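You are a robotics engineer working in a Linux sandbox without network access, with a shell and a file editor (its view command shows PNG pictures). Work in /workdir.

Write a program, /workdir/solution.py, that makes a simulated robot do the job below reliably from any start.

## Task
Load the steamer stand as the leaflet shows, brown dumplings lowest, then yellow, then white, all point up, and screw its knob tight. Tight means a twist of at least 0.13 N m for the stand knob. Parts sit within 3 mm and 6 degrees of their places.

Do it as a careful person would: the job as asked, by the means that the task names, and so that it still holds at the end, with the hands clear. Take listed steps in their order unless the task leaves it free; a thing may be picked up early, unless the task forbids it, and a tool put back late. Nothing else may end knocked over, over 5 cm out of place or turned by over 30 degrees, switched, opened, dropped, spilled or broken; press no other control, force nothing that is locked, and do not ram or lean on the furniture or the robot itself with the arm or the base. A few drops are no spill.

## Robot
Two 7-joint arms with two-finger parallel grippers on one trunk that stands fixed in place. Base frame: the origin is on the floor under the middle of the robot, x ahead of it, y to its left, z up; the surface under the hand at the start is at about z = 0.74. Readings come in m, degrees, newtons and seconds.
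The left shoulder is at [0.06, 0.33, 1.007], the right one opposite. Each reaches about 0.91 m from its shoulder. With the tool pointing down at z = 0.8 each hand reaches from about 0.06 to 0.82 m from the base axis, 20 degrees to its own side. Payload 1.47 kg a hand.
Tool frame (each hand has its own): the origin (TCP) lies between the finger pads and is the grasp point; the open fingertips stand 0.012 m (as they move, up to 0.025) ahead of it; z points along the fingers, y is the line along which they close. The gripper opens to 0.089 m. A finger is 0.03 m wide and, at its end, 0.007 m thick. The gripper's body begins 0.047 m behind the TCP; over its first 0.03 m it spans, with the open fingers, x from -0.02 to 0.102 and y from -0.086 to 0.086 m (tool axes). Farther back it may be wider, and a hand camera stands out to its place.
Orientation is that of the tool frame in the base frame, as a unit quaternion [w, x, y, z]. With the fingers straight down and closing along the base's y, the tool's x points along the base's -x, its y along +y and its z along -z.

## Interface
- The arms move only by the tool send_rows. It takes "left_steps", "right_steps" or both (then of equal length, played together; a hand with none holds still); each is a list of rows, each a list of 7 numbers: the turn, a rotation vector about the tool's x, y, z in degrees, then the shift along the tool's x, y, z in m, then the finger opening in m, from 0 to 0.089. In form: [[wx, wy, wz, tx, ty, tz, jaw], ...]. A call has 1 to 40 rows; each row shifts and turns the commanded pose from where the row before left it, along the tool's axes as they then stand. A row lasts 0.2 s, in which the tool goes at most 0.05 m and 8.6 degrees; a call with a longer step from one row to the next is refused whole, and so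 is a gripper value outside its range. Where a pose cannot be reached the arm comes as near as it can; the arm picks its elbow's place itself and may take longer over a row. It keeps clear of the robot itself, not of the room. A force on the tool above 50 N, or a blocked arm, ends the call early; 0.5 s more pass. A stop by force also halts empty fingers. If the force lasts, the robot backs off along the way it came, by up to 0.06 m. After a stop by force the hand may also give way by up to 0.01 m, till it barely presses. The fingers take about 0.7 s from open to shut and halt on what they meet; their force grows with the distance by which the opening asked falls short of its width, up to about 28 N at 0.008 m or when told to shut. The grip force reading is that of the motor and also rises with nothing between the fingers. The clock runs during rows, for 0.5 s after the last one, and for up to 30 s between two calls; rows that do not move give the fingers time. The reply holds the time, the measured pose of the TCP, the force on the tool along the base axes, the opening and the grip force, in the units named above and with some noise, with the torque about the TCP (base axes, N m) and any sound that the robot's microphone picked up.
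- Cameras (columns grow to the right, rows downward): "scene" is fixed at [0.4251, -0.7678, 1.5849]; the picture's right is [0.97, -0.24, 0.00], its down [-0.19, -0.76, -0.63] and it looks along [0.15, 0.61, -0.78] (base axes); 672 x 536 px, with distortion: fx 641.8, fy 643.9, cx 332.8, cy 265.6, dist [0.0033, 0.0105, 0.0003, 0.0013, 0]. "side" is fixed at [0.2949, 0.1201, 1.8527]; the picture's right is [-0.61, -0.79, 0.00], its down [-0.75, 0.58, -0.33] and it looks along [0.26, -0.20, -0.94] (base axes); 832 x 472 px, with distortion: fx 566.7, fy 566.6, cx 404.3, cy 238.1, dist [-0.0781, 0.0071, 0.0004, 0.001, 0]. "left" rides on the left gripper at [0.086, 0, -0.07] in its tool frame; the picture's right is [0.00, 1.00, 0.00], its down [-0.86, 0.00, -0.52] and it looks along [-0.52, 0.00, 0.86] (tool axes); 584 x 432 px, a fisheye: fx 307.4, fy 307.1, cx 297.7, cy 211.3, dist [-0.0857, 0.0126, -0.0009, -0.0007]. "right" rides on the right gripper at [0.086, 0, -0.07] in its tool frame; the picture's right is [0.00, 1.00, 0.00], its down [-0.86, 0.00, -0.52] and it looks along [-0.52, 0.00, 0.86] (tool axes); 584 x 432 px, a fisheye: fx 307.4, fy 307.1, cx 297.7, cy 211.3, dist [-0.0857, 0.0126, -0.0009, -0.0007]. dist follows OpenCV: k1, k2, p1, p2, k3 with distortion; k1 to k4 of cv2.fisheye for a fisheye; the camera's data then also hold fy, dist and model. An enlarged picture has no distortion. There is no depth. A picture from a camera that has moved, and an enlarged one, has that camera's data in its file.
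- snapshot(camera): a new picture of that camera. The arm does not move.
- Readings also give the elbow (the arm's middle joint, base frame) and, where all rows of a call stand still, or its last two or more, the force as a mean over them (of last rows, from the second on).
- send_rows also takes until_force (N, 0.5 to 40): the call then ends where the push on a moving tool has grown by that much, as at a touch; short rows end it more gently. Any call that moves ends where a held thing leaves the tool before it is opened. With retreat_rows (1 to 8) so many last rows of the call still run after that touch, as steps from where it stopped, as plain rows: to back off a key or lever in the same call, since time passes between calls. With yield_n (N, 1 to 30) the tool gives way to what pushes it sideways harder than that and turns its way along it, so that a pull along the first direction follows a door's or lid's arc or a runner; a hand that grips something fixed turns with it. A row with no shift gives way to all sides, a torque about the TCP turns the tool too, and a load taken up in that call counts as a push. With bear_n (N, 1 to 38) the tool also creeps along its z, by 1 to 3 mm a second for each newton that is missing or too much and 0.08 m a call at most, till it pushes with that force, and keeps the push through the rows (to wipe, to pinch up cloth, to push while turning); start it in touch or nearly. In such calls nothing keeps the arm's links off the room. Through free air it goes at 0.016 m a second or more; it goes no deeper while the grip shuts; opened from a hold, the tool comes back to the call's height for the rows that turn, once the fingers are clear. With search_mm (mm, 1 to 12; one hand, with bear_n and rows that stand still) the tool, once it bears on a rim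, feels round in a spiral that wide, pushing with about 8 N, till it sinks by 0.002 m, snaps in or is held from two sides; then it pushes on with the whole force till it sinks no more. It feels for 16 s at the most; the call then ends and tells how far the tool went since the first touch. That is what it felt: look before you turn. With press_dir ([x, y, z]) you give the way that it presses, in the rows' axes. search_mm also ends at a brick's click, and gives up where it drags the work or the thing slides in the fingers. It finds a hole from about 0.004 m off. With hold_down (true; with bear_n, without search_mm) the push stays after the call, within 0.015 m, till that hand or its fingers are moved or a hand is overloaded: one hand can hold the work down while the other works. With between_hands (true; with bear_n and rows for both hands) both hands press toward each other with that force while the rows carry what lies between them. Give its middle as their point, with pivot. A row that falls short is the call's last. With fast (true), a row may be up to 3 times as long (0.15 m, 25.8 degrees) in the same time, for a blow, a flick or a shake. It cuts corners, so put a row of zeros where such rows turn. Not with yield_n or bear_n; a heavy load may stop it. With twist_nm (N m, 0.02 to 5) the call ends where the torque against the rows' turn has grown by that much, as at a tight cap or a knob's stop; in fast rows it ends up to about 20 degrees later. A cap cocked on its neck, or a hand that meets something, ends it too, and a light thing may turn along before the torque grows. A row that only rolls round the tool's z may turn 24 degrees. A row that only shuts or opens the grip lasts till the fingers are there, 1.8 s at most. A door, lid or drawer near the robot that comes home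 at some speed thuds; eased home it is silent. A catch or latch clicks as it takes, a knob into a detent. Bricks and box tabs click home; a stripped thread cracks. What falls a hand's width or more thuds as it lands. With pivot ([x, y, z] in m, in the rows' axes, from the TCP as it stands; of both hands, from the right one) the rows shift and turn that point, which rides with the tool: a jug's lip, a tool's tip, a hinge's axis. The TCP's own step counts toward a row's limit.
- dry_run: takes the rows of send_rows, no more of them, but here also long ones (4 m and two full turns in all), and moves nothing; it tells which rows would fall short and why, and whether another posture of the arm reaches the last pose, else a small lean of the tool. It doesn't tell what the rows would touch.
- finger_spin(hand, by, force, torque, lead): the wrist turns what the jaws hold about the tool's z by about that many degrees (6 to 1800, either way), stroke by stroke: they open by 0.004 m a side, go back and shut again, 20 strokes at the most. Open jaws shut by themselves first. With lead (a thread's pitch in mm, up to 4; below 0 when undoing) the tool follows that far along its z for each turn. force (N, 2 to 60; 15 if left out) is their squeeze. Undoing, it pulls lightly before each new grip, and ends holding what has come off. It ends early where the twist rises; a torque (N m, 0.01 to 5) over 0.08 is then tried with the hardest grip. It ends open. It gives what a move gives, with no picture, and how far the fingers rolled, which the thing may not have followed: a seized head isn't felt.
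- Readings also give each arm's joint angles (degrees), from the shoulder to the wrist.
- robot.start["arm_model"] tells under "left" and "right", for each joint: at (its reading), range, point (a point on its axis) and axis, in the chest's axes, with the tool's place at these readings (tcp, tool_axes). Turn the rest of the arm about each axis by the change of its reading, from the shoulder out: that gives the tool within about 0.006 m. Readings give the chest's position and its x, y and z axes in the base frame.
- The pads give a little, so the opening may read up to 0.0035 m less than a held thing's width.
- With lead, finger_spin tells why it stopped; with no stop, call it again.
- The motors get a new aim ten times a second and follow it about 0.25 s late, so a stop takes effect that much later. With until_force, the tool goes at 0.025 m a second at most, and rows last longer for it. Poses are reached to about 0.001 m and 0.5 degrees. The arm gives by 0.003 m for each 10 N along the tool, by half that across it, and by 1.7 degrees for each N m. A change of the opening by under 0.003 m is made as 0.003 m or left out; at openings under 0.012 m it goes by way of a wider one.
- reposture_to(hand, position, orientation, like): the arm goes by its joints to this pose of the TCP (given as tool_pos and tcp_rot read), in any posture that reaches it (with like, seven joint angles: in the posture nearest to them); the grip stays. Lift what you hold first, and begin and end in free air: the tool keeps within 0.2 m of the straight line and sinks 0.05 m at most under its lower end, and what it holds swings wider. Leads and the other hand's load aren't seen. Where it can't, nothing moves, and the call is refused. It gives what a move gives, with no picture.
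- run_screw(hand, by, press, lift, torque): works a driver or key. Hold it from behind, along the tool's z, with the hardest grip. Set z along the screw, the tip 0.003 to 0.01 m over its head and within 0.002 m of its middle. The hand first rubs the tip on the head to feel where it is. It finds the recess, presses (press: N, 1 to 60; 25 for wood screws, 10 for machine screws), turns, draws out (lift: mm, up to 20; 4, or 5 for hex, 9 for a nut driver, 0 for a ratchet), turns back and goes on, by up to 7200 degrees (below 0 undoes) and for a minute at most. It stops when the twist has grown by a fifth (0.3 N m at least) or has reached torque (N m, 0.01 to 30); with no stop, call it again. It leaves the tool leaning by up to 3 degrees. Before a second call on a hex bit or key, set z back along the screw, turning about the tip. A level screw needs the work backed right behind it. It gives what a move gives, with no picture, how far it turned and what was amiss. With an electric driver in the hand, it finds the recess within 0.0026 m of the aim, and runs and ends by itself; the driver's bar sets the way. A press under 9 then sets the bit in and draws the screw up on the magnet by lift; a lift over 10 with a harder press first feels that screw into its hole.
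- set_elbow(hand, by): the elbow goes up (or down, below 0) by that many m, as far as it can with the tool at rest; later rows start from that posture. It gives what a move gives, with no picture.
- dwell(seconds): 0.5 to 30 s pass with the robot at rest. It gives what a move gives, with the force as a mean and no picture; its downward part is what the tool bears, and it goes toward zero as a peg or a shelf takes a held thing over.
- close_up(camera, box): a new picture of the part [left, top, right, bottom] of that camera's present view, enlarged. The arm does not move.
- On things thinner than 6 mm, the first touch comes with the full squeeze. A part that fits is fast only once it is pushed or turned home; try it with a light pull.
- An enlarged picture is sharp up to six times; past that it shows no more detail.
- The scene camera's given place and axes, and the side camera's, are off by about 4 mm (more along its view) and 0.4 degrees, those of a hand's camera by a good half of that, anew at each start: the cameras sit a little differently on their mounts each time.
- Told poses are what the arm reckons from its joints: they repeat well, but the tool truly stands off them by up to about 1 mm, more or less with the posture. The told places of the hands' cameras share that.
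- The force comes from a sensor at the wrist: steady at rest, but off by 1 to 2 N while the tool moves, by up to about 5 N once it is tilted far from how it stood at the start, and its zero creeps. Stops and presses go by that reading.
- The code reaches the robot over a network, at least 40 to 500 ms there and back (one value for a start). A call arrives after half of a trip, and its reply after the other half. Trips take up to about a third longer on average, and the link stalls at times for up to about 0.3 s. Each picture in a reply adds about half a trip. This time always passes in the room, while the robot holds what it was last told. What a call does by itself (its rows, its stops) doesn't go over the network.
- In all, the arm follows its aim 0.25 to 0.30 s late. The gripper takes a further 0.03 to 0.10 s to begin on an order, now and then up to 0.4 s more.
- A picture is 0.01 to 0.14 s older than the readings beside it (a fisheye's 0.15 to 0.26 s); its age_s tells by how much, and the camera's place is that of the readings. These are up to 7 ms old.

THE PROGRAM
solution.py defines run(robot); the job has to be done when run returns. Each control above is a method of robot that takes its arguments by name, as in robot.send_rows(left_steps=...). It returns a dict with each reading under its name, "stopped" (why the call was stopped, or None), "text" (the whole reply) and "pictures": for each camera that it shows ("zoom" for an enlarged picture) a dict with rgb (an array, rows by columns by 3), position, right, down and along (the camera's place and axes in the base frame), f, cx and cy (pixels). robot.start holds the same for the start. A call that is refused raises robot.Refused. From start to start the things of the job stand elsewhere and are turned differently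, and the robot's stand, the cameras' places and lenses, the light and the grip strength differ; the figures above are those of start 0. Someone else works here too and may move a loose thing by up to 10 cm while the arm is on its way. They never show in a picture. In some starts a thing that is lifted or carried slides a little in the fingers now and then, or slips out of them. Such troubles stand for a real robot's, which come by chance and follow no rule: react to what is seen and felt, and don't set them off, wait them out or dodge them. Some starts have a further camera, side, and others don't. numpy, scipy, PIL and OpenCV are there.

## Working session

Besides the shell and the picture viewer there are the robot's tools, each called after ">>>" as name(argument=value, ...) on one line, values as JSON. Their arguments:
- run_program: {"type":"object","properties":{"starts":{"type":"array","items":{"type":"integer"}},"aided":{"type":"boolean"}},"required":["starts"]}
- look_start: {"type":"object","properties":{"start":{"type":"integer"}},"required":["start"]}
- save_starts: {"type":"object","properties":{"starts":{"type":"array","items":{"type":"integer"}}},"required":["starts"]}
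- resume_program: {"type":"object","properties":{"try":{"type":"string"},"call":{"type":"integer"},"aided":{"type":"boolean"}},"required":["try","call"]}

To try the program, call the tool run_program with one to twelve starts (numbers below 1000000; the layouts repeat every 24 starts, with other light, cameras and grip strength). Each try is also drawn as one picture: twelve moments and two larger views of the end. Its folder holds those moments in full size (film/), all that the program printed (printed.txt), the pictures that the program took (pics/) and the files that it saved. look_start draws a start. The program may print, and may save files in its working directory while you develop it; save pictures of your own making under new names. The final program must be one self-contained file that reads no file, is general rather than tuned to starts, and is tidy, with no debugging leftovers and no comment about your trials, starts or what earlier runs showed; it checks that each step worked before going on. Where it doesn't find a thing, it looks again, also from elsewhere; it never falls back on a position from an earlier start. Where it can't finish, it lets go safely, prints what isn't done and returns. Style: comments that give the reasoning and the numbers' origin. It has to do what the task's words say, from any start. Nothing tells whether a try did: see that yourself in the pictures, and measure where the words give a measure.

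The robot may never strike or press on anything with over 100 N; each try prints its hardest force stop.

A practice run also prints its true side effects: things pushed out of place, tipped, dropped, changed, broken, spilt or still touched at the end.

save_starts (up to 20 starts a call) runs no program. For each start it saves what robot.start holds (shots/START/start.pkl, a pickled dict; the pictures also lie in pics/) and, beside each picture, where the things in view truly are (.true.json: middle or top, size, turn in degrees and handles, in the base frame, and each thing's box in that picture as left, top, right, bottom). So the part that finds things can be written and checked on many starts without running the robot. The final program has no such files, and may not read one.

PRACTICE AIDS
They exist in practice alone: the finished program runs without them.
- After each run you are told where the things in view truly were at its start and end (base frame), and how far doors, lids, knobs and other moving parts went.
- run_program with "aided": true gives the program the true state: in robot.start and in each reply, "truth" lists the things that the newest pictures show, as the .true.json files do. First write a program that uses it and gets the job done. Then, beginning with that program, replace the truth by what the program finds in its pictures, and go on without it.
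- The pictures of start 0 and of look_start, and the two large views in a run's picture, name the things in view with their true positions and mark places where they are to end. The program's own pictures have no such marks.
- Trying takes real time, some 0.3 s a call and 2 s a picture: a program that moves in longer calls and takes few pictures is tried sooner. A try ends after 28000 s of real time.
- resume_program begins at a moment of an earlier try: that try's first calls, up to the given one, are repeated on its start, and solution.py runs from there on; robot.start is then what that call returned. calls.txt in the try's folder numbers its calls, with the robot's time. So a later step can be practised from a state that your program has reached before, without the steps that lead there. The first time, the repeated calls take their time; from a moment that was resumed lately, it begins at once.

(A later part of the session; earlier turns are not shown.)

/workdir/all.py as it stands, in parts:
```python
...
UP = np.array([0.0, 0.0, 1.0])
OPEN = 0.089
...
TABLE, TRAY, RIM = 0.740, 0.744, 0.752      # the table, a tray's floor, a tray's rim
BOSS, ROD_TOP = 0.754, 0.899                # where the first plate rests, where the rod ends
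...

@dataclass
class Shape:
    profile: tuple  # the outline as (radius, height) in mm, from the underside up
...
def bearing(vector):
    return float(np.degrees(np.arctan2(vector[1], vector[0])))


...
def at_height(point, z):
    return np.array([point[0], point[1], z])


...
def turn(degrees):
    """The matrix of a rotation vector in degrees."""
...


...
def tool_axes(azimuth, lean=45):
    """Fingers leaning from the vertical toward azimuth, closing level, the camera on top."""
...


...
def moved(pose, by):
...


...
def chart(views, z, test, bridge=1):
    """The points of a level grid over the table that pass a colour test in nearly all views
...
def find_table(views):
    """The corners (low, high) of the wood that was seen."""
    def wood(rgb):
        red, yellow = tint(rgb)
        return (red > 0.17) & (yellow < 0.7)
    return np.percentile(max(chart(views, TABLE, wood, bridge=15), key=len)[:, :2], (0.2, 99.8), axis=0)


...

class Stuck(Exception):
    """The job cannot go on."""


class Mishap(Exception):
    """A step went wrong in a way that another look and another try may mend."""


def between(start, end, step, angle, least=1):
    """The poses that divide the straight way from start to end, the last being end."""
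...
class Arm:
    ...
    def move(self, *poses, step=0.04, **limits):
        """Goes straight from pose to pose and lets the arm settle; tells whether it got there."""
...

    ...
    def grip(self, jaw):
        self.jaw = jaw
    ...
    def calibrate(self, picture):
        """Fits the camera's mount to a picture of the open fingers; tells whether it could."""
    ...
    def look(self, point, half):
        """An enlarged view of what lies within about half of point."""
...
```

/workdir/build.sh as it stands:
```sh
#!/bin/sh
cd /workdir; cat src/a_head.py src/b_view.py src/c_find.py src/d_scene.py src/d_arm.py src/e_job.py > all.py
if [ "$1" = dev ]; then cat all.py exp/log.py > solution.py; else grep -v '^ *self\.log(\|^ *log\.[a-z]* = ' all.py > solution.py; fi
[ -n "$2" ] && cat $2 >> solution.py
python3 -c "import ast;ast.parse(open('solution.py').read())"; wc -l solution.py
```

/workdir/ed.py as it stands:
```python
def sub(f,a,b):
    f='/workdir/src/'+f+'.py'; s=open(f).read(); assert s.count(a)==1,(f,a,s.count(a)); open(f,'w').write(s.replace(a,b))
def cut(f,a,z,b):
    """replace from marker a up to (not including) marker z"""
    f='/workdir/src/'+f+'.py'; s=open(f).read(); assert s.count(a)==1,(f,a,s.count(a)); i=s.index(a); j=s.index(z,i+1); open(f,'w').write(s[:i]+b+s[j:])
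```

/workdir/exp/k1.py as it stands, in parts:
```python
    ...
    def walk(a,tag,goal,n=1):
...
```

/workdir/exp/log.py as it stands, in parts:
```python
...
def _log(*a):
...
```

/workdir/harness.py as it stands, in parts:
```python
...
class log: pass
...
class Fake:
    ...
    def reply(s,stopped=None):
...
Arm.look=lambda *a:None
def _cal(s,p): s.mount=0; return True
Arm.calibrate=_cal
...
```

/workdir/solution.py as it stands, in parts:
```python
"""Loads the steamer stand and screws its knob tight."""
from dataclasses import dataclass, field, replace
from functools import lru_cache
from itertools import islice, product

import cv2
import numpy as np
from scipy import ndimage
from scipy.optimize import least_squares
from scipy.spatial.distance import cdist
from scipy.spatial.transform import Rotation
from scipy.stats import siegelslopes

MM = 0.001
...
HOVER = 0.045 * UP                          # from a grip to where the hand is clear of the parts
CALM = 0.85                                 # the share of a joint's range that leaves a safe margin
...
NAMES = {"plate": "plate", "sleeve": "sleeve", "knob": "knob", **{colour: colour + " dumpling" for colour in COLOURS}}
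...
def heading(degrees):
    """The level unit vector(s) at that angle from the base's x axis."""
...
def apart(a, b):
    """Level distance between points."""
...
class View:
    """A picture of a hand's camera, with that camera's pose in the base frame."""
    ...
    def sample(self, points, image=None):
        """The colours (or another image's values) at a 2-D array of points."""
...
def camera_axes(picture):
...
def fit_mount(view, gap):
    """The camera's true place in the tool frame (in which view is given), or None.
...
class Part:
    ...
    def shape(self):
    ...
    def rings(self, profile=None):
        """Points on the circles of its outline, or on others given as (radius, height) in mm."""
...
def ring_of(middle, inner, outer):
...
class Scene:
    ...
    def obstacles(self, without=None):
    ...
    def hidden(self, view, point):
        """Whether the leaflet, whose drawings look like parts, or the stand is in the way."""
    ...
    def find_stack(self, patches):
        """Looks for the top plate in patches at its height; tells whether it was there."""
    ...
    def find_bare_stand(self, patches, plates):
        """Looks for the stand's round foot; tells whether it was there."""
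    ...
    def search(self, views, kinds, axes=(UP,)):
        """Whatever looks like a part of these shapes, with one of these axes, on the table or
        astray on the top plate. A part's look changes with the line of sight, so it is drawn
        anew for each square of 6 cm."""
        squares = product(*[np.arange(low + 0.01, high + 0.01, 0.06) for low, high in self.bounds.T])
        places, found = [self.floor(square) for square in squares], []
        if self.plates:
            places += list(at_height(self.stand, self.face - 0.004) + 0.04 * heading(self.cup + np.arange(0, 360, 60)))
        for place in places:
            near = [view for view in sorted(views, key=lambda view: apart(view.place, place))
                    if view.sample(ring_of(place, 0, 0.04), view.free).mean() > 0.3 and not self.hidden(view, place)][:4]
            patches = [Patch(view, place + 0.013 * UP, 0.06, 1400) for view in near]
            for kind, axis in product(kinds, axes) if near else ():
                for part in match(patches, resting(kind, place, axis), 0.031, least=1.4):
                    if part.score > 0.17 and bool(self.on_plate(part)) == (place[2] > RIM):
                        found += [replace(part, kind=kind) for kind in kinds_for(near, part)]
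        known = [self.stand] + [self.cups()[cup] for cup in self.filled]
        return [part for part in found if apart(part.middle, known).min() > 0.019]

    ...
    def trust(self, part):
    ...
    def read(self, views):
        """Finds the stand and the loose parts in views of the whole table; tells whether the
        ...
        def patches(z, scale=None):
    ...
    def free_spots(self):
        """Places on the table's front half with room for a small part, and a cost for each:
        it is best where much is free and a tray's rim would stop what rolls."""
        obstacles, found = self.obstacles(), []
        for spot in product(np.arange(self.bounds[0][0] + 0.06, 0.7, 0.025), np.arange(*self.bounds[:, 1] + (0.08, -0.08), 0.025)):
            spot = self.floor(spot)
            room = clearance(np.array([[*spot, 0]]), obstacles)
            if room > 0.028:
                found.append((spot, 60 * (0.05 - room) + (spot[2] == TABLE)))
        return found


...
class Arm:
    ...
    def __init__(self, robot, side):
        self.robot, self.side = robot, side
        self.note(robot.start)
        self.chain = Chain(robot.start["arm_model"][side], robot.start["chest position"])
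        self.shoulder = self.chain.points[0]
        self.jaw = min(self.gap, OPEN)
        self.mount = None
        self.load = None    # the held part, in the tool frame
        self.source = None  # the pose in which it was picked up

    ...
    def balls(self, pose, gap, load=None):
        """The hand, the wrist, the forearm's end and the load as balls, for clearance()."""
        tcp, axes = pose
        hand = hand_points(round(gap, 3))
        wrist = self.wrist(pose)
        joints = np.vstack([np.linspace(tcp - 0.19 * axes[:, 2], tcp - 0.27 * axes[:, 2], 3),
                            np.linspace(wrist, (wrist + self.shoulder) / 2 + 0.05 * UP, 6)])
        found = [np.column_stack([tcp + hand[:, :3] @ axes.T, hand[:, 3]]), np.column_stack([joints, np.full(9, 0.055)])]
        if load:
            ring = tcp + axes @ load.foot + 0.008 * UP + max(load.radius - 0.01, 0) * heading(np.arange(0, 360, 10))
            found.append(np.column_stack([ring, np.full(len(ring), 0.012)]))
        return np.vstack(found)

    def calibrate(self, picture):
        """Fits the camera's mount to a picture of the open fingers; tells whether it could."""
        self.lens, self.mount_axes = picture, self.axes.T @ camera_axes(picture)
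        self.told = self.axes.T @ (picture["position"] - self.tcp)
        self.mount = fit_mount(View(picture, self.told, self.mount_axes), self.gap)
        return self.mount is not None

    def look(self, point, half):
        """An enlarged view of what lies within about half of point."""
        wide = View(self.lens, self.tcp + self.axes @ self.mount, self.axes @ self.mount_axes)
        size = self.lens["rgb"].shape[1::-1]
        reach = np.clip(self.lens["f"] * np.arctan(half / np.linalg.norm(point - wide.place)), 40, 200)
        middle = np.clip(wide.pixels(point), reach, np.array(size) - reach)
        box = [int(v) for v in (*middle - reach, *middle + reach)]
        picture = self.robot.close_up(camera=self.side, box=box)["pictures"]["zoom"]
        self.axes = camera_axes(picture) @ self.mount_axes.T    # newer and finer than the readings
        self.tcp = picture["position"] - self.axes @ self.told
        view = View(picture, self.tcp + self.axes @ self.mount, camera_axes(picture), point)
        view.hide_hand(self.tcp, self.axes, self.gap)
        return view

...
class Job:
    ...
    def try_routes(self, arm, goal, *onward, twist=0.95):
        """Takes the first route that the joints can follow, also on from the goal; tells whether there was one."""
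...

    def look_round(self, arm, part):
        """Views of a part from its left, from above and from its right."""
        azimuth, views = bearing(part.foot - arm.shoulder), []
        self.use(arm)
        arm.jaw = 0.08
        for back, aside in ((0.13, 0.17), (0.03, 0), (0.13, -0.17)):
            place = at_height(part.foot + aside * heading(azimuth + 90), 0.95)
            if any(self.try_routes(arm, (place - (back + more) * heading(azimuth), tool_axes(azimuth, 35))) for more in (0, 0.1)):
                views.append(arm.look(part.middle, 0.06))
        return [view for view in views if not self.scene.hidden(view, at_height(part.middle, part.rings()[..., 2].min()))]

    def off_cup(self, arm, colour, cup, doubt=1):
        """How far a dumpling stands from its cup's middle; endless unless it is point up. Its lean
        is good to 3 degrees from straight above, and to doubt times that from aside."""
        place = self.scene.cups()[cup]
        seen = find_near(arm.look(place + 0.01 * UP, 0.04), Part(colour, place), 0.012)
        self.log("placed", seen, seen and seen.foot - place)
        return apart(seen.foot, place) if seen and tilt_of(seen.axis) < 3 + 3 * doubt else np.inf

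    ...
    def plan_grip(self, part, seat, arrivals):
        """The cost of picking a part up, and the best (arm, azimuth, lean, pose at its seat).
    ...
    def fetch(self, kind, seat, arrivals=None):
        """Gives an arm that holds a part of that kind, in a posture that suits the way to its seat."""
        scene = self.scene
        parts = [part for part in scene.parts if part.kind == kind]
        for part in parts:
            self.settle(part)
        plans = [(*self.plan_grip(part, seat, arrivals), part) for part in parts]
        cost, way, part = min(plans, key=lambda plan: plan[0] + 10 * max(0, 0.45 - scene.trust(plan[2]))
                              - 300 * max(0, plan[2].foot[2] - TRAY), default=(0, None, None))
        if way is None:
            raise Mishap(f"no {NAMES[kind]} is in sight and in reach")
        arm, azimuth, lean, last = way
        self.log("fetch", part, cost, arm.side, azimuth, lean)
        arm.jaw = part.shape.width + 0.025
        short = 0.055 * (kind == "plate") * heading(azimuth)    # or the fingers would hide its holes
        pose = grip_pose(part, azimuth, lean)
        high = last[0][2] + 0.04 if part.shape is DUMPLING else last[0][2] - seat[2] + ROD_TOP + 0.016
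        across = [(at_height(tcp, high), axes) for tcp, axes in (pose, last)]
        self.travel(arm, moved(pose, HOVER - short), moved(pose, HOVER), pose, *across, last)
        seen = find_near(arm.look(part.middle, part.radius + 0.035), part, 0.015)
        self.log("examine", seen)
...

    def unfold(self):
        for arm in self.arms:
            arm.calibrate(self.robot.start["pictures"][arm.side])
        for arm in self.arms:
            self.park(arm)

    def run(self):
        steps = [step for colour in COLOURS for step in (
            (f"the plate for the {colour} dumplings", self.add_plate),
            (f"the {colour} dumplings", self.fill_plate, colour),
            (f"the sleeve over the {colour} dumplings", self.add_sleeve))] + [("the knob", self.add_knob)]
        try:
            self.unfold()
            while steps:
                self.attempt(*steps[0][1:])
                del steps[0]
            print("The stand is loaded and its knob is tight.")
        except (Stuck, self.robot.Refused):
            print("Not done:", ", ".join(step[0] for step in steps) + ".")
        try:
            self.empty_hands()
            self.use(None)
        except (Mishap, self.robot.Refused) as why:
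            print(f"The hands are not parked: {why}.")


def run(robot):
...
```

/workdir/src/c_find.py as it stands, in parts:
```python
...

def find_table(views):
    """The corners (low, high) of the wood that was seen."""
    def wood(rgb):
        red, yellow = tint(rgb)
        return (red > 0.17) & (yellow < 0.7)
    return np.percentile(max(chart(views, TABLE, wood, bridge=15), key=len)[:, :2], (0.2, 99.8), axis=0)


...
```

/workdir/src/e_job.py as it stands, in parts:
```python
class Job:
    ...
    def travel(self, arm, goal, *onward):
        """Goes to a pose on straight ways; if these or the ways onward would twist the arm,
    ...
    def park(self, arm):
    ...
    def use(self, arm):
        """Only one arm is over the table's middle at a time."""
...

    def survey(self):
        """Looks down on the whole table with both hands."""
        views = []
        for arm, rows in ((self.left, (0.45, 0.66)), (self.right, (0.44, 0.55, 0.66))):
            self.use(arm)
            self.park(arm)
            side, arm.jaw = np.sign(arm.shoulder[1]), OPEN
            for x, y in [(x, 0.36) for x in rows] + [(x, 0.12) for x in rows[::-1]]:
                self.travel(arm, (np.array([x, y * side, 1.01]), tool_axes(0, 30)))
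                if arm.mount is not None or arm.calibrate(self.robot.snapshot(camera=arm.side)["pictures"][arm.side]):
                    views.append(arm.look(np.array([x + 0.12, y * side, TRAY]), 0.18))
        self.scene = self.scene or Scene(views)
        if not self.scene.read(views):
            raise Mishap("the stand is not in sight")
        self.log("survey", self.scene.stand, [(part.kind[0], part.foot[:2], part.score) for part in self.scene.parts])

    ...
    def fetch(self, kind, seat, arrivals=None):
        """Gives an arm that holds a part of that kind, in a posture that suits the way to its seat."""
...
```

```bash
cd /workdir && python3 - <<'E'
from ed import *
exc='''class Stuck(Exception):
    """The job cannot go on."""


class Mishap(Exception):
    """A step went wrong in a way that another look and another try may mend."""


'''
sub('d_arm',exc,'')
sub('a_head','@dataclass\nclass Shape:',exc+'@dataclass\nclass Shape:')
sub('d_scene','''    return np.percentile(max(chart(views, TABLE, wood, bridge=15), key=len)[:, :2], (0.2, 99.8), axis=0)''','''    regions = chart(views, TABLE, wood, bridge=15)
    if not regions:
        raise Mishap("the table is not in sight")
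    return np.percentile(max(regions, key=len)[:, :2], (0.2, 99.8), axis=0)''')
cut('e_job','    def survey(self):','        self.scene = self.scene or','''    def survey(self):
        """Looks down on the whole table with both hands; after a mishap, from somewhat elsewhere."""
        views = []
        for arm, rows in ((self.left, (0.45, 0.66)), (self.right, (0.44, 0.55, 0.66))):
            self.use(arm)
            self.park(arm)
            side, arm.jaw = np.sign(arm.shoulder[1]), OPEN
            for x, y in [(x, 0.36) for x in rows] + [(x, 0.12) for x in rows[::-1]]:
                aside = self.dice.uniform((-0.03, -0.04, 0), (0.01, 0.04, 0)) * bool(self.failures)
                self.travel(arm, ((x, y * side, 1.01) + aside, tool_axes(0, 30)))
                if arm.mount is not None or arm.calibrate(self.robot.snapshot(camera=arm.side)["pictures"][arm.side]):
                    views.append(arm.look(np.array([x + 0.12, y * side, TRAY]), 0.18))
''')
E
cat > exp/sab2.py <<'E'

# experiment: let the plate slip out while rising
_n=[0]; _rng=[None]; _th=Job.add_plate
def _sabp(self):
    S=self.scene
    if _n[0]>=4: return _th(self)
    _n[0]+=1; rng=_rng[0]=_rng[0] or np.random.default_rng(int(S.stand[0]*1e4))
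    if not S.plates: S.cup = bearing(self.right.shoulder - S.stand)
    arm = self.fetch("plate", at_height(S.stand, BOSS))
    h=rng.uniform(.02,.12)
    arm.move(moved(arm.pose,h*UP))
    if _n[0]%2: arm.move((arm.tcp,arm.axes@turn([0,rng.choice([-20,20]),0])))
    j=arm.jaw; arm.jaw=.0175; arm.move(moved(arm.pose,.03*UP),step=.01); arm.grip(0)
    _log('SAB',h,arm.gap,[(t['centre'],t['tilt']) for t in arm.reply['truth'] if 'plate' in t['name']])
    raise Mishap('sabotage')
Job.add_plate=_sabp
def _stop(self,c): raise Stuck
Job.fill_plate=_stop
E
./build.sh dev exp/sab2.py; timeout 300 python3 harness.py 4
```

```text
1643 solution.py
25 max j 128 (lpling>fetch>travel>use>park>rise) n>130: 0 smin 0.023 thread dq 67 elbow 1.09 hops 13 [] calls 359 cpu 53 []
28 max j 127 (radd_dumpling>fetch>travel) n>130: 0 smin 0.020 thread dq 64 elbow 1.02 hops 15 [] calls 363 cpu 51 []
29 max j 126 (radd_dumpling>fetch>travel) n>130: 0 smin 0.042 thread dq 63 elbow 1.08 hops 10 [] calls 354 cpu 50 []
30 max j 132 (rplate>fetch>travel>use>park>rise) n>130: 1 smin 0.023 thread dq 68 elbow 1.06 hops 7 [] calls 351 cpu 44 []Traceback (most recent call last):
  File "<stdin>", line 13, in <module>
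  File "/workdir/ed.py", line 2, in sub
    f='/workdir/src/'+f+'.py'; s=open(f).read(); assert s.count(a)==1,(f,a,s.count(a)); open(f,'w').write(s.replace(a,b))
                                                        ^^^^^^^^^^^^^
AssertionError: ('/workdir/src/d_scene.py', '    return np.percentile(max(chart(views, TABLE, wood, bridge=15), key=len)[:, :2], (0.2, 99.8), axis=0)', 0)
```

>>> run_program(starts=[24,25,33], aided=true)

```text
start 24: the program ran to its end; ended at 505 s after 264 calls; force stops 0; side effects: none; picture: runs/043_start24/film.png
truly, at the start (base frame, m): steamer stand middle [0.645, -0.067, 0.819], turned -99.0 degrees; steamer plate middle [0.534, 0.206, 0.755], turned -87.0 degrees; brown dumpling middle [0.496, -0.224, 0.759], turned 87.0 degrees; brown dumpling middle [0.577, -0.298, 0.759], turned 127.0 degrees; brown dumpling middle [0.863, -0.426, 0.755], turned 159.0 degrees; spacer sleeve middle [0.465, -0.445, 0.755], turned 87.0 degrees; steamer plate middle [0.668, 0.293, 0.755], turned -87.0 degrees; yellow dumpling middle [0.581, -0.228, 0.759], turned 96.0 degrees; yellow dumpling middle [0.752, -0.227, 0.755], turned 174.0 degrees; yellow dumpling middle [0.489, -0.364, 0.759], turned 176.0 degrees; spacer sleeve middle [0.531, -0.449, 0.755], turned 87.0 degrees; steamer plate middle [0.676, 0.133, 0.755], turned -87.0 degrees; white dumpling middle [0.65, -0.302, 0.759], turned -157.0 degrees; white dumpling middle [0.492, -0.294, 0.759], turned 145.0 degrees; white dumpling middle [0.574, -0.368, 0.759], turned -175.0 degrees; spacer sleeve middle [0.597, -0.452, 0.755], turned 87.0 degrees
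truly, at the end (base frame, m): steamer stand middle [0.645, -0.064, 0.82], turned -99.0 degrees; steamer plate middle [0.646, -0.064, 0.765], turned -125.0 degrees; brown dumpling middle [0.496, -0.224, 0.759], turned 87.0 degrees; brown dumpling middle [0.577, -0.298, 0.759], turned 127.0 degrees; brown dumpling middle [0.863, -0.426, 0.755], turned 159.0 degrees; spacer sleeve middle [0.465, -0.445, 0.755], turned 87.0 degrees; steamer plate middle [0.633, 0.294, 0.755], turned -78.0 degrees; yellow dumpling middle [0.581, -0.228, 0.759], turned 96.0 degrees; yellow dumpling middle [0.752, -0.227, 0.755], turned 174.0 degrees; yellow dumpling middle [0.489, -0.364, 0.759], turned 176.0 degrees; spacer sleeve middle [0.531, -0.449, 0.755], turned 87.0 degrees; steamer plate middle [0.676, 0.133, 0.755], turned -87.0 degrees; white dumpling middle [0.65, -0.302, 0.759], turned -157.0 degrees; white dumpling middle [0.492, -0.294, 0.759], turned 145.0 degrees; white dumpling middle [0.574, -0.368, 0.759], turned -175.0 degrees; spacer sleeve middle [0.597, -0.452, 0.755], turned 87.0 degrees
Looking again: sabotage.
Looking again: sabotage.
Looking again: sabotage.
Looking again: sabotage.
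Not done: the brown dumplings, the sleeve over the brown dumplings, the plate for the yellow dumplings, the yellow dumplings, the sleeve over the yellow dumplings, the plate for the white dumplings, the white dumplings, the sleeve over the white dumplings, the knob.

start 25: the program ran to its end; ended at 476 s after 264 calls; force stops 0; side effects: none; picture: runs/043_start25/film.png
truly, at the start (base frame, m): steamer stand middle [0.628, 0.048, 0.819], turned -89.0 degrees; steamer plate middle [0.536, 0.312, 0.755], turned -85.0 degrees; brown dumpling middle [0.493, -0.084, 0.759], turned 90.0 degrees; brown dumpling middle [0.579, -0.153, 0.759], turned 130.0 degrees; brown dumpling middle [0.65, -0.127, 0.759], turned 98.0 degrees; spacer sleeve middle [0.474, -0.307, 0.755], turned 90.0 degrees; steamer plate middle [0.665, 0.405, 0.755], turned -85.0 degrees; yellow dumpling middle [0.578, -0.083, 0.759], turned 99.0 degrees; yellow dumpling middle [0.65, -0.281, 0.759], turned 96.0 degrees; yellow dumpling middle [0.494, -0.224, 0.759], turned 179.0 degrees; spacer sleeve middle [0.54, -0.307, 0.755], turned 90.0 degrees; steamer plate middle [0.681, 0.246, 0.755], turned -85.0 degrees; white dumpling middle [0.647, -0.062, 0.759], turned -148.0 degrees; white dumpling middle [0.494, -0.154, 0.759], turned 148.0 degrees; white dumpling middle [0.579, -0.223, 0.759], turned -172.0 degrees; spacer sleeve middle [0.606, -0.306, 0.755], turned 90.0 degrees
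truly, at the end (base frame, m): steamer stand middle [0.628, 0.05, 0.82], turned -89.0 degrees; steamer plate middle [0.535, 0.314, 0.755], turned -87.0 degrees; brown dumpling middle [0.493, -0.084, 0.759], turned 90.0 degrees; brown dumpling middle [0.579, -0.153, 0.759], turned 130.0 degrees; brown dumpling middle [0.65, -0.127, 0.759], turned 98.0 degrees; spacer sleeve middle [0.474, -0.307, 0.755], turned 90.0 degrees; steamer plate middle [0.629, 0.05, 0.765], turned -116.0 degrees; yellow dumpling middle [0.578, -0.083, 0.759], turned 99.0 degrees; yellow dumpling middle [0.65, -0.281, 0.759], turned 96.0 degrees; yellow dumpling middle [0.494, -0.224, 0.759], turned 179.0 degrees; spacer sleeve middle [0.54, -0.307, 0.755], turned 90.0 degrees; steamer plate middle [0.681, 0.246, 0.755], turned -85.0 degrees; white dumpling middle [0.647, -0.062, 0.759], turned -148.0 degrees; white dumpling middle [0.494, -0.154, 0.759], turned 148.0 degrees; white dumpling middle [0.579, -0.223, 0.759], turned -172.0 degrees; spacer sleeve middle [0.606, -0.306, 0.755], turned 90.0 degrees
Looking again: sabotage.
Looking again: sabotage.
Looking again: sabotage.
Looking again: sabotage.
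Not done: the brown dumplings, the sleeve over the brown dumplings, the plate for the yellow dumplings, the yellow dumplings, the sleeve over the yellow dumplings, the plate for the white dumplings, the white dumplings, the sleeve over the white dumplings, the knob.

start 33: the program ran to its end; ended at 447 s after 266 calls; force stops 0; side effects: none; picture: runs/043_start33/film.png
truly, at the start (base frame, m): steamer stand middle [0.529, 0.09, 0.819], turned 9.0 degrees; steamer plate middle [0.459, 0.34, 0.755], turned -88.0 degrees; brown dumpling middle [0.432, -0.103, 0.759], turned 95.0 degrees; brown dumpling middle [0.523, -0.166, 0.759], turned 135.0 degrees; brown dumpling middle [0.657, -0.216, 0.759], turned -137.0 degrees; spacer sleeve middle [0.432, -0.327, 0.755], turned 95.0 degrees; steamer plate middle [0.594, 0.426, 0.755], turned -88.0 degrees; yellow dumpling middle [0.517, -0.096, 0.759], turned 104.0 degrees; yellow dumpling middle [0.609, -0.099, 0.759], turned -50.0 degrees; yellow dumpling middle [0.444, -0.243, 0.759], turned -176.0 degrees; spacer sleeve middle [0.497, -0.321, 0.755], turned 95.0 degrees; steamer plate middle [0.601, 0.266, 0.755], turned -88.0 degrees; white dumpling middle [0.664, -0.278, 0.759], turned -141.0 degrees; white dumpling middle [0.438, -0.173, 0.759], turned 153.0 degrees; white dumpling middle [0.529, -0.235, 0.759], turned -167.0 degrees; spacer sleeve middle [0.563, -0.316, 0.755], turned 95.0 degrees
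truly, at the end (base frame, m): steamer stand middle [0.528, 0.091, 0.82], turned 9.0 degrees; steamer plate middle [0.459, 0.34, 0.755], turned -88.0 degrees; brown dumpling middle [0.432, -0.103, 0.759], turned 95.0 degrees; brown dumpling middle [0.523, -0.166, 0.759], turned 135.0 degrees; brown dumpling middle [0.657, -0.216, 0.759], turned -137.0 degrees; spacer sleeve middle [0.432, -0.327, 0.755], turned 95.0 degrees; steamer plate middle [0.528, 0.09, 0.765], turned -108.0 degrees; yellow dumpling middle [0.517, -0.096, 0.759], turned 104.0 degrees; yellow dumpling middle [0.609, -0.099, 0.759], turned -50.0 degrees; yellow dumpling middle [0.444, -0.243, 0.759], turned -176.0 degrees; spacer sleeve middle [0.497, -0.321, 0.755], turned 95.0 degrees; steamer plate middle [0.613, 0.259, 0.755], turned -86.0 degrees; white dumpling middle [0.664, -0.278, 0.759], turned -141.0 degrees; white dumpling middle [0.438, -0.173, 0.759], turned 153.0 degrees; white dumpling middle [0.529, -0.235, 0.759], turned -167.0 degrees; spacer sleeve middle [0.563, -0.316, 0.755], turned 95.0 degrees
Looking again: sabotage.
Looking again: sabotage.
Looking again: sabotage.
Looking again: sabotage.
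Not done: the brown dumplings, the sleeve over the brown dumplings, the plate for the yellow dumplings, the yellow dumplings, the sleeve over the yellow dumplings, the plate for the white dumplings, the white dumplings, the sleeve over the white dumplings, the knob.
```

```bash
cd /workdir; grep -h ' examine \| seat \|STOPPED' runs/043_*/log.txt | cut -c1-170 | head -24; python3 - <<'E'
from ed import *
sub('c_find' if 'def find_table' in open('src/c_find.py').read() else 'd_scene','''    return np.percentile(max(chart(views, TABLE, wood, bridge=15), key=len)[:, :2], (0.2, 99.8), axis=0)''','''    regions = chart(views, TABLE, wood, bridge=15)
    if not regions:
        raise Mishap("the table is not in sight")
    return np.percentile(max(regions, key=len)[:, :2], (0.2, 99.8), axis=0)''')
cut('e_job','    def survey(self):','        self.scene = self.scene or','''    def survey(self):
        """Looks down on the whole table with both hands; after a mishap, from somewhat elsewhere."""
        views = []
        for arm, rows in ((self.left, (0.45, 0.66)), (self.right, (0.44, 0.55, 0.66))):
            self.use(arm)
            self.park(arm)
            side, arm.jaw = np.sign(arm.shoulder[1]), OPEN
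            for x, y in [(x, 0.36) for x in rows] + [(x, 0.12) for x in rows[::-1]]:
                aside = self.dice.uniform((-0.03, -0.04, 0), (0.01, 0.04, 0)) * bool(self.failures)
                self.travel(arm, ((x, y * side, 1.01) + aside, tool_axes(0, 30)))
                if arm.mount is not None or arm.calibrate(self.robot.snapshot(camera=arm.side)["pictures"][arm.side]):
                    views.append(arm.look(np.array([x + 0.12, y * side, TRAY]), 0.18))
''')
E
./build.sh; grep -n 'class Stuck\|class Mishap' solution.py; awk 'length>120{print FILENAME": "FNR": "length}' solution.py; python3 - <<'E'
import ast,builtins
src=open('/workdir/solution.py').read(); t=ast.parse(src)
# unused locals / globals / attributes
loads={n.id for n in ast.walk(t) if isinstance(n,ast.Name) and isinstance(n.ctx,ast.Load)}
attrs={n.attr for n in ast.walk(t) if isinstance(n,ast.Attribute) and isinstance(n.ctx,ast.Load)}
for n in ast.walk(t):
    if isinstance(n,(ast.FunctionDef,ast.ClassDef)) and n.name not in loads|attrs and not n.name.startswith('__'): print('unused def',n.name)
    if isinstance(n,ast.alias) and (n.asname or n.name) not in loads: print('unused import',n.name)
    if isinstance(n,ast.Attribute) and isinstance(n.ctx,ast.Store) and n.attr not in attrs: print('unused attr',n.attr,n.lineno)
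    if isinstance(n,ast.FunctionDef):
        L={m.id for m in ast.walk(n) if isinstance(m,ast.Name) and isinstance(m.ctx,ast.Load)}
        for m in ast.walk(n):
            if isinstance(m,ast.Name) and isinstance(m.ctx,ast.Store) and m.id not in L and m.id!='_': print('unused local',n.name,m.id)
            if isinstance(m,ast.arg) and m.arg not in L and m.arg!='self': print('unused arg',n.name,m.arg)
for n in t.body:
    if isinstance(n,ast.Assign):
        for m in ast.walk(n):
            if isinstance(m,ast.Name) and isinstance(m.ctx,ast.Store) and m.id not in loads: print('unused global',m.id)
E
```

```text
40 82s v11 examine <plate [0.6677 0.2935 0.7437] s1.00 tilt0.1 cup2.8> | truth steamer plate [-0.3, 0.5, -0.3] tilt 0
90 176s v22 examine <plate [0.6499 0.2884 0.7434] s0.83 tilt0.1 cup7.8> | truth steamer plate [-0.1, 1.5, -0.6] tilt 0
139 269s v33 examine <plate [0.6502 0.2887 0.7431] s0.92 tilt1.1 cup9.9> | truth steamer plate [-0.0, 0.7, -0.9] tilt 0
189 364s v44 examine <plate [0.5340 0.2067 0.7438] s1.00 tilt0.1 cup122.9> | truth steamer plate [-0.0, 0.7, -0.2] tilt 0
238 459s v55 examine <plate [0.5340 0.2072 0.7438] s1.00 tilt0.3 cup123.5> | truth steamer plate [0.1, 0.2, -0.2] tilt 0
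258 494s v57 seat -0.0005 [0.5000 -0.3000 0.4000] 0.0160
40 78s v11 examine <plate [0.6651 0.4061 0.7435] s1.00 tilt0.1 cup5.6> | truth steamer plate [0.1, 1.1, -0.5] tilt 0
90 167s v22 examine <plate [0.6505 0.4125 0.7436] s1.00 tilt0.2 cup5.3> | truth steamer plate [-0.5, 1.5, -0.4] tilt 0
139 254s v33 examine <plate [0.6514 0.4121 0.7434] s1.00 tilt0.9 cup-117.2> | truth steamer plate [-0.7, 1.1, -0.6] tilt 0
189 345s v44 examine <plate [0.5354 0.3131 0.7425] s0.92 tilt0.8 cup5.5> | truth steamer plate [-0.8, 1.1, -1.5] tilt 0
238 433s v55 examine <plate [0.6646 0.4055 0.7431] s1.00 tilt1.0 cup1.8> | truth steamer plate [-0.6, 0.5, -0.9] tilt 0
258 468s v57 seat -0.0011 [-0.5000 1.9000 1.4000] 0.0160
42 73s v11 examine <plate [0.5996 0.2667 0.7433] s0.83 tilt0.1 cup2.5> | truth steamer plate [-1.4, 0.7, -0.7] tilt 0
92 158s v22 examine <plate [0.6115 0.2584 0.7431] s1.00 tilt0.3 cup3.2> | truth steamer plate [-1.4, 0.3, -0.9] tilt 0
141 242s v33 examine <plate [0.5932 0.4266 0.7422] s1.00 tilt1.0 cup2.6> | truth steamer plate [-1.0, 0.6, -1.8] tilt 0
191 325s v44 examine <plate [0.6120 0.2600 0.7429] s0.83 tilt0.3 cup2.9> | truth steamer plate [-1.1, 1.0, -1.1] tilt 0
240 406s v55 examine <plate [0.5785 0.4336 0.7427] s1.00 tilt0.7 cup2.3> | truth steamer plate [-0.6, 0.6, -1.3] tilt 0
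260 438s v57 seat -0.0007 [-0.6000 0.5000 2.2] 0.0161
1532 solution.py
33:class Stuck(Exception):
37:class Mishap(Exception):
solution.py: 687: 121
solution.py: 700: 121
solution.py: 713: 122
solution.py: 734: 131
solution.py: 953: 121
solution.py: 1035: 123
solution.py: 1130: 130
solution.py: 1132: 122
solution.py: 1248: 129
unused local fetch cost
```

```bash
cd /workdir && for n in 687 700 713 734 953 1035 1130 1132 1248; do sed -n "${n}p" solution.py; done; grep -n '#' solution.py | grep -v '^\s*$' | cut -c1-170 | sed -n 1,90p
```

```text
                    if view.sample(ring_of(place, 0, 0.04), view.free).mean() > 0.3 and not self.hidden(view, place)][:4]
            if all(apart(part.middle, other.middle) > (0.06 if other.kind == "plate" else 0.022) for other in self.seen):
        if not (self.find_stack(patches(self.face)) if self.plates else self.find_bare_stand(patches(TRAY, 800), plates)):
        for spot in product(np.arange(self.bounds[0][0] + 0.06, 0.7, 0.025), np.arange(*self.bounds[:, 1] + (0.08, -0.08), 0.025)):
        found = [np.column_stack([tcp + hand[:, :3] @ axes.T, hand[:, 3]]), np.column_stack([joints, np.full(9, 0.055)])]
        if arm.tcp[2] < 1 and not any(self.try_routes(arm, goal, twist=twist) for twist in (CALM, 0.95) for goal in goals):
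            if any(self.try_routes(arm, (place - (back + more) * heading(azimuth), tool_axes(azimuth, 35))) for more in (0, 0.1)):
        return [view for view in views if not self.scene.hidden(view, at_height(part.middle, part.rings()[..., 2].min()))]
                    ways.append((arm, [pose, moved(pose, HOVER)], part.shape.width + 0.016, cost + 3 * extra, (arm, pose, last)))
18:# Heights, measured in pictures and by touch; they belong to the table and the steamer.
19:TABLE, TRAY, RIM = 0.740, 0.744, 0.752      # the table, a tray's floor, a tray's rim
20:BOSS, ROD_TOP = 0.754, 0.899                # where the first plate rests, where the rod ends
21:STOREY = 0.044                              # a plate and a sleeve, 22 mm each
22:FACE = 0.012                                # a plate's face over its underside
23:CUP_OUT, CUP_DEPTH = 0.0375, 0.0095         # a cup's distance from the rod, and its depth
24:PLAY = 0.005                                # a dumpling's 3 mm of play in it, and the error of measuring
25:KNOB_REST = 0.891                           # the knob's underside as it sits on the thread's start
26:HOVER = 0.045 * UP                          # from a grip to where the hand is clear of the parts
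27:CALM = 0.85                                 # the share of a joint's range that leaves a safe margin
28:SWING = 30                                  # the hand points this far aside, to keep the wrist bent
43:    profile: tuple  # the outline as (radius, height) in mm, from the underside up
44:    grip: float     # how far over the underside the pads' low corners go
45:    width: float    # the opening that is read while it is held
46:    jaw: float      # the opening to ask for
47:    tilts: tuple    # the angles at which it can come to rest on a level surface
48:    sure: float     # the least score of a close look from above while it stands upright
51:# A dumpling is widest 6 mm over its underside and narrows from there on, so the pads have to
52:# reach below that. An opening of 29 mm holds it with 1 to 3 N, well under the 7 N that dent.
54:SHAPES = {"plate": Shape(((65, 0), (65, 15), (8, 15), (8, 22)), 0.0135, 0.0156, 0, (0,), 0),    # held by its hub
143:    boxes = [((-22, -55, -170), (28, 55, -47)),     # body
144:             ((-56, -25, -121), (-22, 25, -83)),    # block under the body
145:             ((77, -13, -100), (111, 13, -67))]     # camera
190:            low[2] = max(low[2], -0.075)    # what lies farther back is out of sight
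209:    edges = [((-0.0158, y, z - 0.034), (-0.0158, y, z - 0.002), 20),    # the pad's lower edge
210:             ((-0.0138, y, z), (0.0112, y, z), 20),                     # its front edge
211:             ((0.0142, y + 0.003, z), (0.0142, y + 0.006, z), 6)]       # the finger's tip
221:    for reach in (14, 6, 3):    # pixels, of which a millimetre has about three
248:        # Shadows and glints make contrast and its sign worthless here, so an edge counts
249:        # by its direction alone (doubled, as a complex number) once it is above the grain.
303:    foot: np.ndarray        # the middle of its underside
304:    score: float = 1.0      # how surely it was seen
306:    cup: float = 0.0        # of a plate: the bearing of one of its cups
332:# A plate's twelve steam holes lie in three diamonds between the cups; as complex numbers,
333:# for a cup in the direction 0 (radii and angles measured in pictures from above).
352:    def misfit(p):    # few holes tell little about the lean, which is then taken as level
409:        corners = np.int32(np.round((flat[:, :2] * patch.scale + half) * 16))    # in 16ths of a pixel
415:    end = -1 if (patch.view.place - part.middle) @ part.axis > 0 else 0    # the end that shows
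418:        fill(part.rings([(4.2, part.shape.profile[end][1])]), 80)    # the bore
455:               "sleeve": light > 1,    # it mirrors whatever is near
499:    if part.kind == "plate":    # the hand's mask is generous, and would cover holes that show beside the fingers
515:    tilts = part.shape.tilts if len(floors) == 1 else range(0, 151, 18)    # in a cup it may lie anyhow
600:        if foot is not None:    # a tent 0.19 deep and 0.265 high, whose front rises at 60 degrees
605:        self.stand = None   # the rod's foot
606:        self.plates = 0     # how many are on the rod
607:        self.cup = None     # the bearing of one of their cups
608:        self.filled = set()     # which cups of the top plate hold a dumpling
610:        self.loose = {**dict.fromkeys(SHAPES, 3), "knob": 1}    # how many of each must lie about
611:        self.seen = []      # whatever looked like a loose part, the surest first
612:        self.missed = []    # places at which a close look found nothing
721:        # On the table a toppled dumpling or knob still passes for an upright one, but not so
722:        # a sleeve, nor a dumpling in a cup.
796:        self.sense = np.sign(self.axes[0, 2])    # one arm counts its turns backward
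847:        self.load = None    # the held part, in the tool frame
848:        self.source = None  # the pose in which it was picked up
878:            rows.append([0, 0, 0, 0, 0, 0, self.jaw])    # so that the corner is not cut
974:        self.axes = camera_axes(picture) @ self.mount_axes.T    # newer and finer than the readings
994:        self.busy = None    # the arm that is not parked
996:        self.failures = 0   # of the present step
999:    # Getting about
1074:            cost += max(self.failures - 1, 0) * 0.5 * self.dice.random()    # not the same way that failed twice
1082:    # Looking
1108:        arm.load.foot[1] -= arm.load.middle[1]    # the pads have centred it
1114:        if held.shape is DUMPLING and tilt_of(seen.axis) < 4:    # no more than the error of its measure
1141:    # Picking up and putting down
1153:            cost += 2 * (part.kind == "plate" and abs(wrap(part.cup - azimuth, 120)) > 42)    # its holes are to show
1176:        short = 0.055 * (kind == "plate") * heading(azimuth)    # or the fingers would hide its holes
1199:            arm.rest()    # fingers that have overshot on a soft dumpling come back, and may then hold nothing
1242:            if abs(axis[1]) < 0.7:    # from up to 45 degrees, the closing pads turn it in line
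1296:    # Loading the stand
1313:        short = (arm.load.radius + 0.018) * heading(azimuth)    # so that the rod shows beyond it
1327:            arm.move(moved(above, -0.014 * UP), step=0.004, until_force=8)    # takes out what the long step missed
1331:                # A snug bore binds at 3 N now and then, so only 8 N count as a touch.
1333:                early = arm.held().foot[2] - seat    # by as much as it has slid down in the fingers
1334:                if -0.005 < early < 0.011 or not arm.holds():    # if it slips out now, the rod leads it home
1345:        if not scene.plates:    # one cup toward the right shoulder puts all three in that hand's reach
1349:        # Up first: held by its short hub alone, it is not to pass low over the other plates.
1352:        # It may have turned in the fingers on its way down; the cups are to be one above another.
1394:        arm.grip(0.033)    # just over its width, so that the pads guide its last 9 mm of fall
1398:        if 0.0016 < off < PLAY:    # it bounces toward one finger or the other, so they can centre it
1415:        self.look_down_on_stack(self.right)    # the last chance to mend what the next plate covers
1437:    # Screwing the knob down
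1447:        arm.jaw, tcp = 0.044, knob.foot + 0.024 * UP    # the fingertips end just over its underside
1452:        for stroke in range(14):    # the thread has 6.5 turns of 1 mm, and a stroke makes three quarters of one
1460:            # 5 N start the thread; up to 14 N then keep the stand from turning along when the knob seats.
1465:            if not seated:    # a stop takes the push off by itself
1488:    # The whole
```

```bash
cd /workdir && python3 - <<'E'
from ed import *
sub('a_head','"""Loads the steamer stand and screws its knob tight."""','''"""Loads the steamer stand and screws its knob tight.

The leaflet's order, from below: three times a plate, three dumplings (brown, then yellow, then
white) and a sleeve; then the knob. Everything is found with the hands' cameras, first in a survey
from above and again from close by just before it is touched. Each step checks its own outcome.
After a mishap the hands are emptied, the table is surveyed anew and the step begins again.

Lengths are in metres unless they are multiplied by MM, and angles are in degrees. A pose is a
pair (TCP, matrix whose columns are the tool's axes) in the base frame. The sizes of the steamer's
parts and of the hand were measured in pictures. A score of a fit runs from 0 to 1; its limits
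lie between what the thing itself scores and what wood, trays and glints do.
"""''')
sub('d_scene','''            near = [view for view in sorted(views, key=lambda view: apart(view.place, place))
                    if view.sample(ring_of(place, 0, 0.04), view.free).mean() > 0.3 and not self.hidden(view, place)][:4]
''','''            near = [view for view in views if view.sample(ring_of(place, 0, 0.04), view.free).mean() > 0.3
                    and not self.hidden(view, place)]
            near = sorted(near, key=lambda view: apart(view.place, place))[:4]
''')
sub('d_scene','''            if all(apart(part.middle, other.middle) > (0.06 if other.kind == "plate" else 0.022) for other in self.seen):
''','''            if all(apart(part.middle, other.middle) > (0.06 if other.kind == "plate" else 0.022)
                   for other in self.seen):
''')
sub('d_scene','''        if not (self.find_stack(patches(self.face)) if self.plates else self.find_bare_stand(patches(TRAY, 800), plates)):
''','''        if not (self.find_stack(patches(self.face)) if self.plates
                else self.find_bare_stand(patches(TRAY, 800), plates)):
''')
sub('d_scene','''        obstacles, found = self.obstacles(), []
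        for spot in product(np.arange(self.bounds[0][0] + 0.06, 0.7, 0.025), np.arange(*self.bounds[:, 1] + (0.08, -0.08), 0.025)):
''','''        obstacles, found = self.obstacles(), []
        (front, right), (_, left) = self.bounds
        for spot in product(np.arange(front + 0.06, 0.7, 0.025), np.arange(right + 0.08, left - 0.08, 0.025)):
''')
sub('d_arm','''        found = [np.column_stack([tcp + hand[:, :3] @ axes.T, hand[:, 3]]), np.column_stack([joints, np.full(9, 0.055)])]
''','''        found = [np.column_stack([tcp + hand[:, :3] @ axes.T, hand[:, 3]]), np.insert(joints, 3, 0.055, axis=1)]
''')
sub('d_arm','''            found.append(np.column_stack([ring, np.full(len(ring), 0.012)]))''','''            found.append(np.insert(ring, 3, 0.012, axis=1))''')
sub('e_job','''        if arm.tcp[2] < 1 and not any(self.try_routes(arm, goal, twist=twist) for twist in (CALM, 0.95) for goal in goals):
''','''        if arm.tcp[2] < 1 and not any(self.try_routes(arm, goal, twist=twist)
                                      for twist, goal in product((CALM, 0.95), goals)):
''')
cut('e_job','    def look_round','    def off_cup','''    def look_round(self, arm, part):
        """Views of a part from its left, from above and from its right."""
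        azimuth, views = bearing(part.foot - arm.shoulder), []
        self.use(arm)
        arm.jaw = 0.08
        for back, aside in ((0.13, 0.17), (0.03, 0), (0.13, -0.17)):
            place = at_height(part.foot + aside * heading(azimuth + 90) - back * heading(azimuth), 0.95)
            if any(self.try_routes(arm, (place - more * heading(azimuth), tool_axes(azimuth, 35)))
                   for more in (0, 0.1)):
                views.append(arm.look(part.middle, 0.06))
        lowest = at_height(part.middle, part.rings()[..., 2].min())
        return [view for view in views if not self.scene.hidden(view, lowest)]

''')
sub('e_job','''                    ways.append((arm, [pose, moved(pose, HOVER)], part.shape.width + 0.016, cost + 3 * extra, (arm, pose, last)))
''','''                    ways.append((arm, [pose, moved(pose, HOVER)], part.shape.width + 0.016, cost + 3 * extra,
                                 (arm, pose, last)))
''')
cut('e_job','        plans = [(*self.plan_grip','        if way is None:\n            raise Mishap(f"no {NAMES','''        # The easiest one is taken, but a doubtful one last, and one that lies on another first.
        plans = [(*self.plan_grip(part, seat, arrivals), part) for part in parts]
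        _, way, part = min(plans, key=lambda plan: plan[0] + 10 * max(0, 0.45 - scene.trust(plan[2]))
                           - 300 * max(0, plan[2].foot[2] - TRAY), default=(0, None, None))
''')
sub('e_job','self.log("fetch", part, cost, arm.side','self.log("fetch", part, _, arm.side')
# calibration: never without a mount
sub('d_arm','''        self.mount = None
''','''        self.calibrate(robot.start["pictures"][side])
''')
cut('d_arm','    def calibrate(self','    def look(self','''    def calibrate(self, picture):
        """Fits the camera's mount to a picture of the open fingers; the told one serves till a fit succeeds."""
        self.lens, self.mount_axes = picture, self.axes.T @ camera_axes(picture)
        self.told = self.axes.T @ (picture["position"] - self.tcp)
        mount = fit_mount(View(picture, self.told, self.mount_axes), self.gap)
        self.fitted = mount is not None
        self.mount = mount if self.fitted else self.told

''')
sub('e_job','''                if arm.mount is not None or arm.calibrate(self.robot.snapshot(camera=arm.side)["pictures"][arm.side]):
                    views.append(arm.look(np.array([x + 0.12, y * side, TRAY]), 0.18))
''','''                if not arm.fitted:
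                    arm.calibrate(self.robot.snapshot(camera=arm.side)["pictures"][arm.side])
                views.append(arm.look(np.array([x + 0.12, y * side, TRAY]), 0.18))
        self.log("fitted", self.left.fitted, self.right.fitted, self.left.mount, self.right.mount)
''')
sub('e_job','''        views = []
        for arm, rows in''','''        views = []
        for arm in () if self.scene else self.arms:    # at the start both are over the table
            self.park(arm)
        for arm, rows in''')
cut('e_job','    def unfold(self):','    def run(self):','')
sub('e_job','            self.unfold()\n','')
sub('e_job','except (Stuck, self.robot.Refused):','except Stuck:')
E
sed -i 's/def _cal(s,p): s.mount=0; return True/def _cal(s,p): s.mount=0; s.fitted=True/' harness.py
./build.sh; awk 'length>120{print FILENAME": "FNR": "length}' solution.py; tail -45 solution.py; sed -n '/def survey/,/def see_stack/p' solution.py; timeout 300 python3 harness.py 2
```

```text
1549 solution.py
            more = MM * (arm.force[2] < 18 and depth < 0.02)
            arm.press(more, 4)
            depth += more
            twists.append(arm.torque[2] - idle)
        arm.press(-depth)
        return np.mean(twists[-2:]) >= 0.24

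    # The whole

    def attempt(self, step, *arguments):
        """Does a step; after a mishap, begins it again with empty hands and a new look at everything."""
        self.failures = 0
        while self.failures < 12:
            try:
                if self.failures or not self.scene:
                    self.empty_hands()
                    self.survey()
                    self.clear_up()
                return step(*arguments)
            except (Mishap, self.robot.Refused) as why:
                print(f"Looking again: {why}.")
                self.failures += 1
        raise Stuck

    def run(self):
        steps = [step for colour in COLOURS for step in (
            (f"the plate for the {colour} dumplings", self.add_plate),
            (f"the {colour} dumplings", self.fill_plate, colour),
            (f"the sleeve over the {colour} dumplings", self.add_sleeve))] + [("the knob", self.add_knob)]
        try:
            while steps:
                self.attempt(*steps[0][1:])
                del steps[0]
            print("The stand is loaded and its knob is tight.")
        except Stuck:
            print("Not done:", ", ".join(step[0] for step in steps) + ".")
        try:
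            self.empty_hands()
            self.use(None)
        except (Mishap, self.robot.Refused) as why:
            print(f"The hands are not parked: {why}.")


def run(robot):
    Job(robot).run()
    def survey(self):
        """Looks down on the whole table with both hands; after a mishap, from somewhat elsewhere."""
        views = []
        for arm in () if self.scene else self.arms:    # at the start both are over the table
            self.park(arm)
        for arm, rows in ((self.left, (0.45, 0.66)), (self.right, (0.44, 0.55, 0.66))):
            self.use(arm)
            self.park(arm)
            side, arm.jaw = np.sign(arm.shoulder[1]), OPEN
            for x, y in [(x, 0.36) for x in rows] + [(x, 0.12) for x in rows[::-1]]:
                aside = self.dice.uniform((-0.03, -0.04, 0), (0.01, 0.04, 0)) * bool(self.failures)
                self.travel(arm, ((x, y * side, 1.01) + aside, tool_axes(0, 30)))
                if not arm.fitted:
                    arm.calibrate(self.robot.snapshot(camera=arm.side)["pictures"][arm.side])
                views.append(arm.look(np.array([x + 0.12, y * side, TRAY]), 0.18))
        self.scene = self.scene or Scene(views)
        if not self.scene.read(views):
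            raise Mishap("the stand is not in sight")

    def see_stack(self, arm):
25 max j 128 (lpling>fetch>travel>use>park>rise) n>130: 0 smin 0.023 thread dq 67 elbow 1.09 hops 13 [] calls 357 cpu 55 []
28 max j 127 (radd_dumpling>fetch>travel) n>130: 0 smin 0.020 thread dq 64 elbow 1.02 hops 15 [] calls 361 cpu 53 []
```

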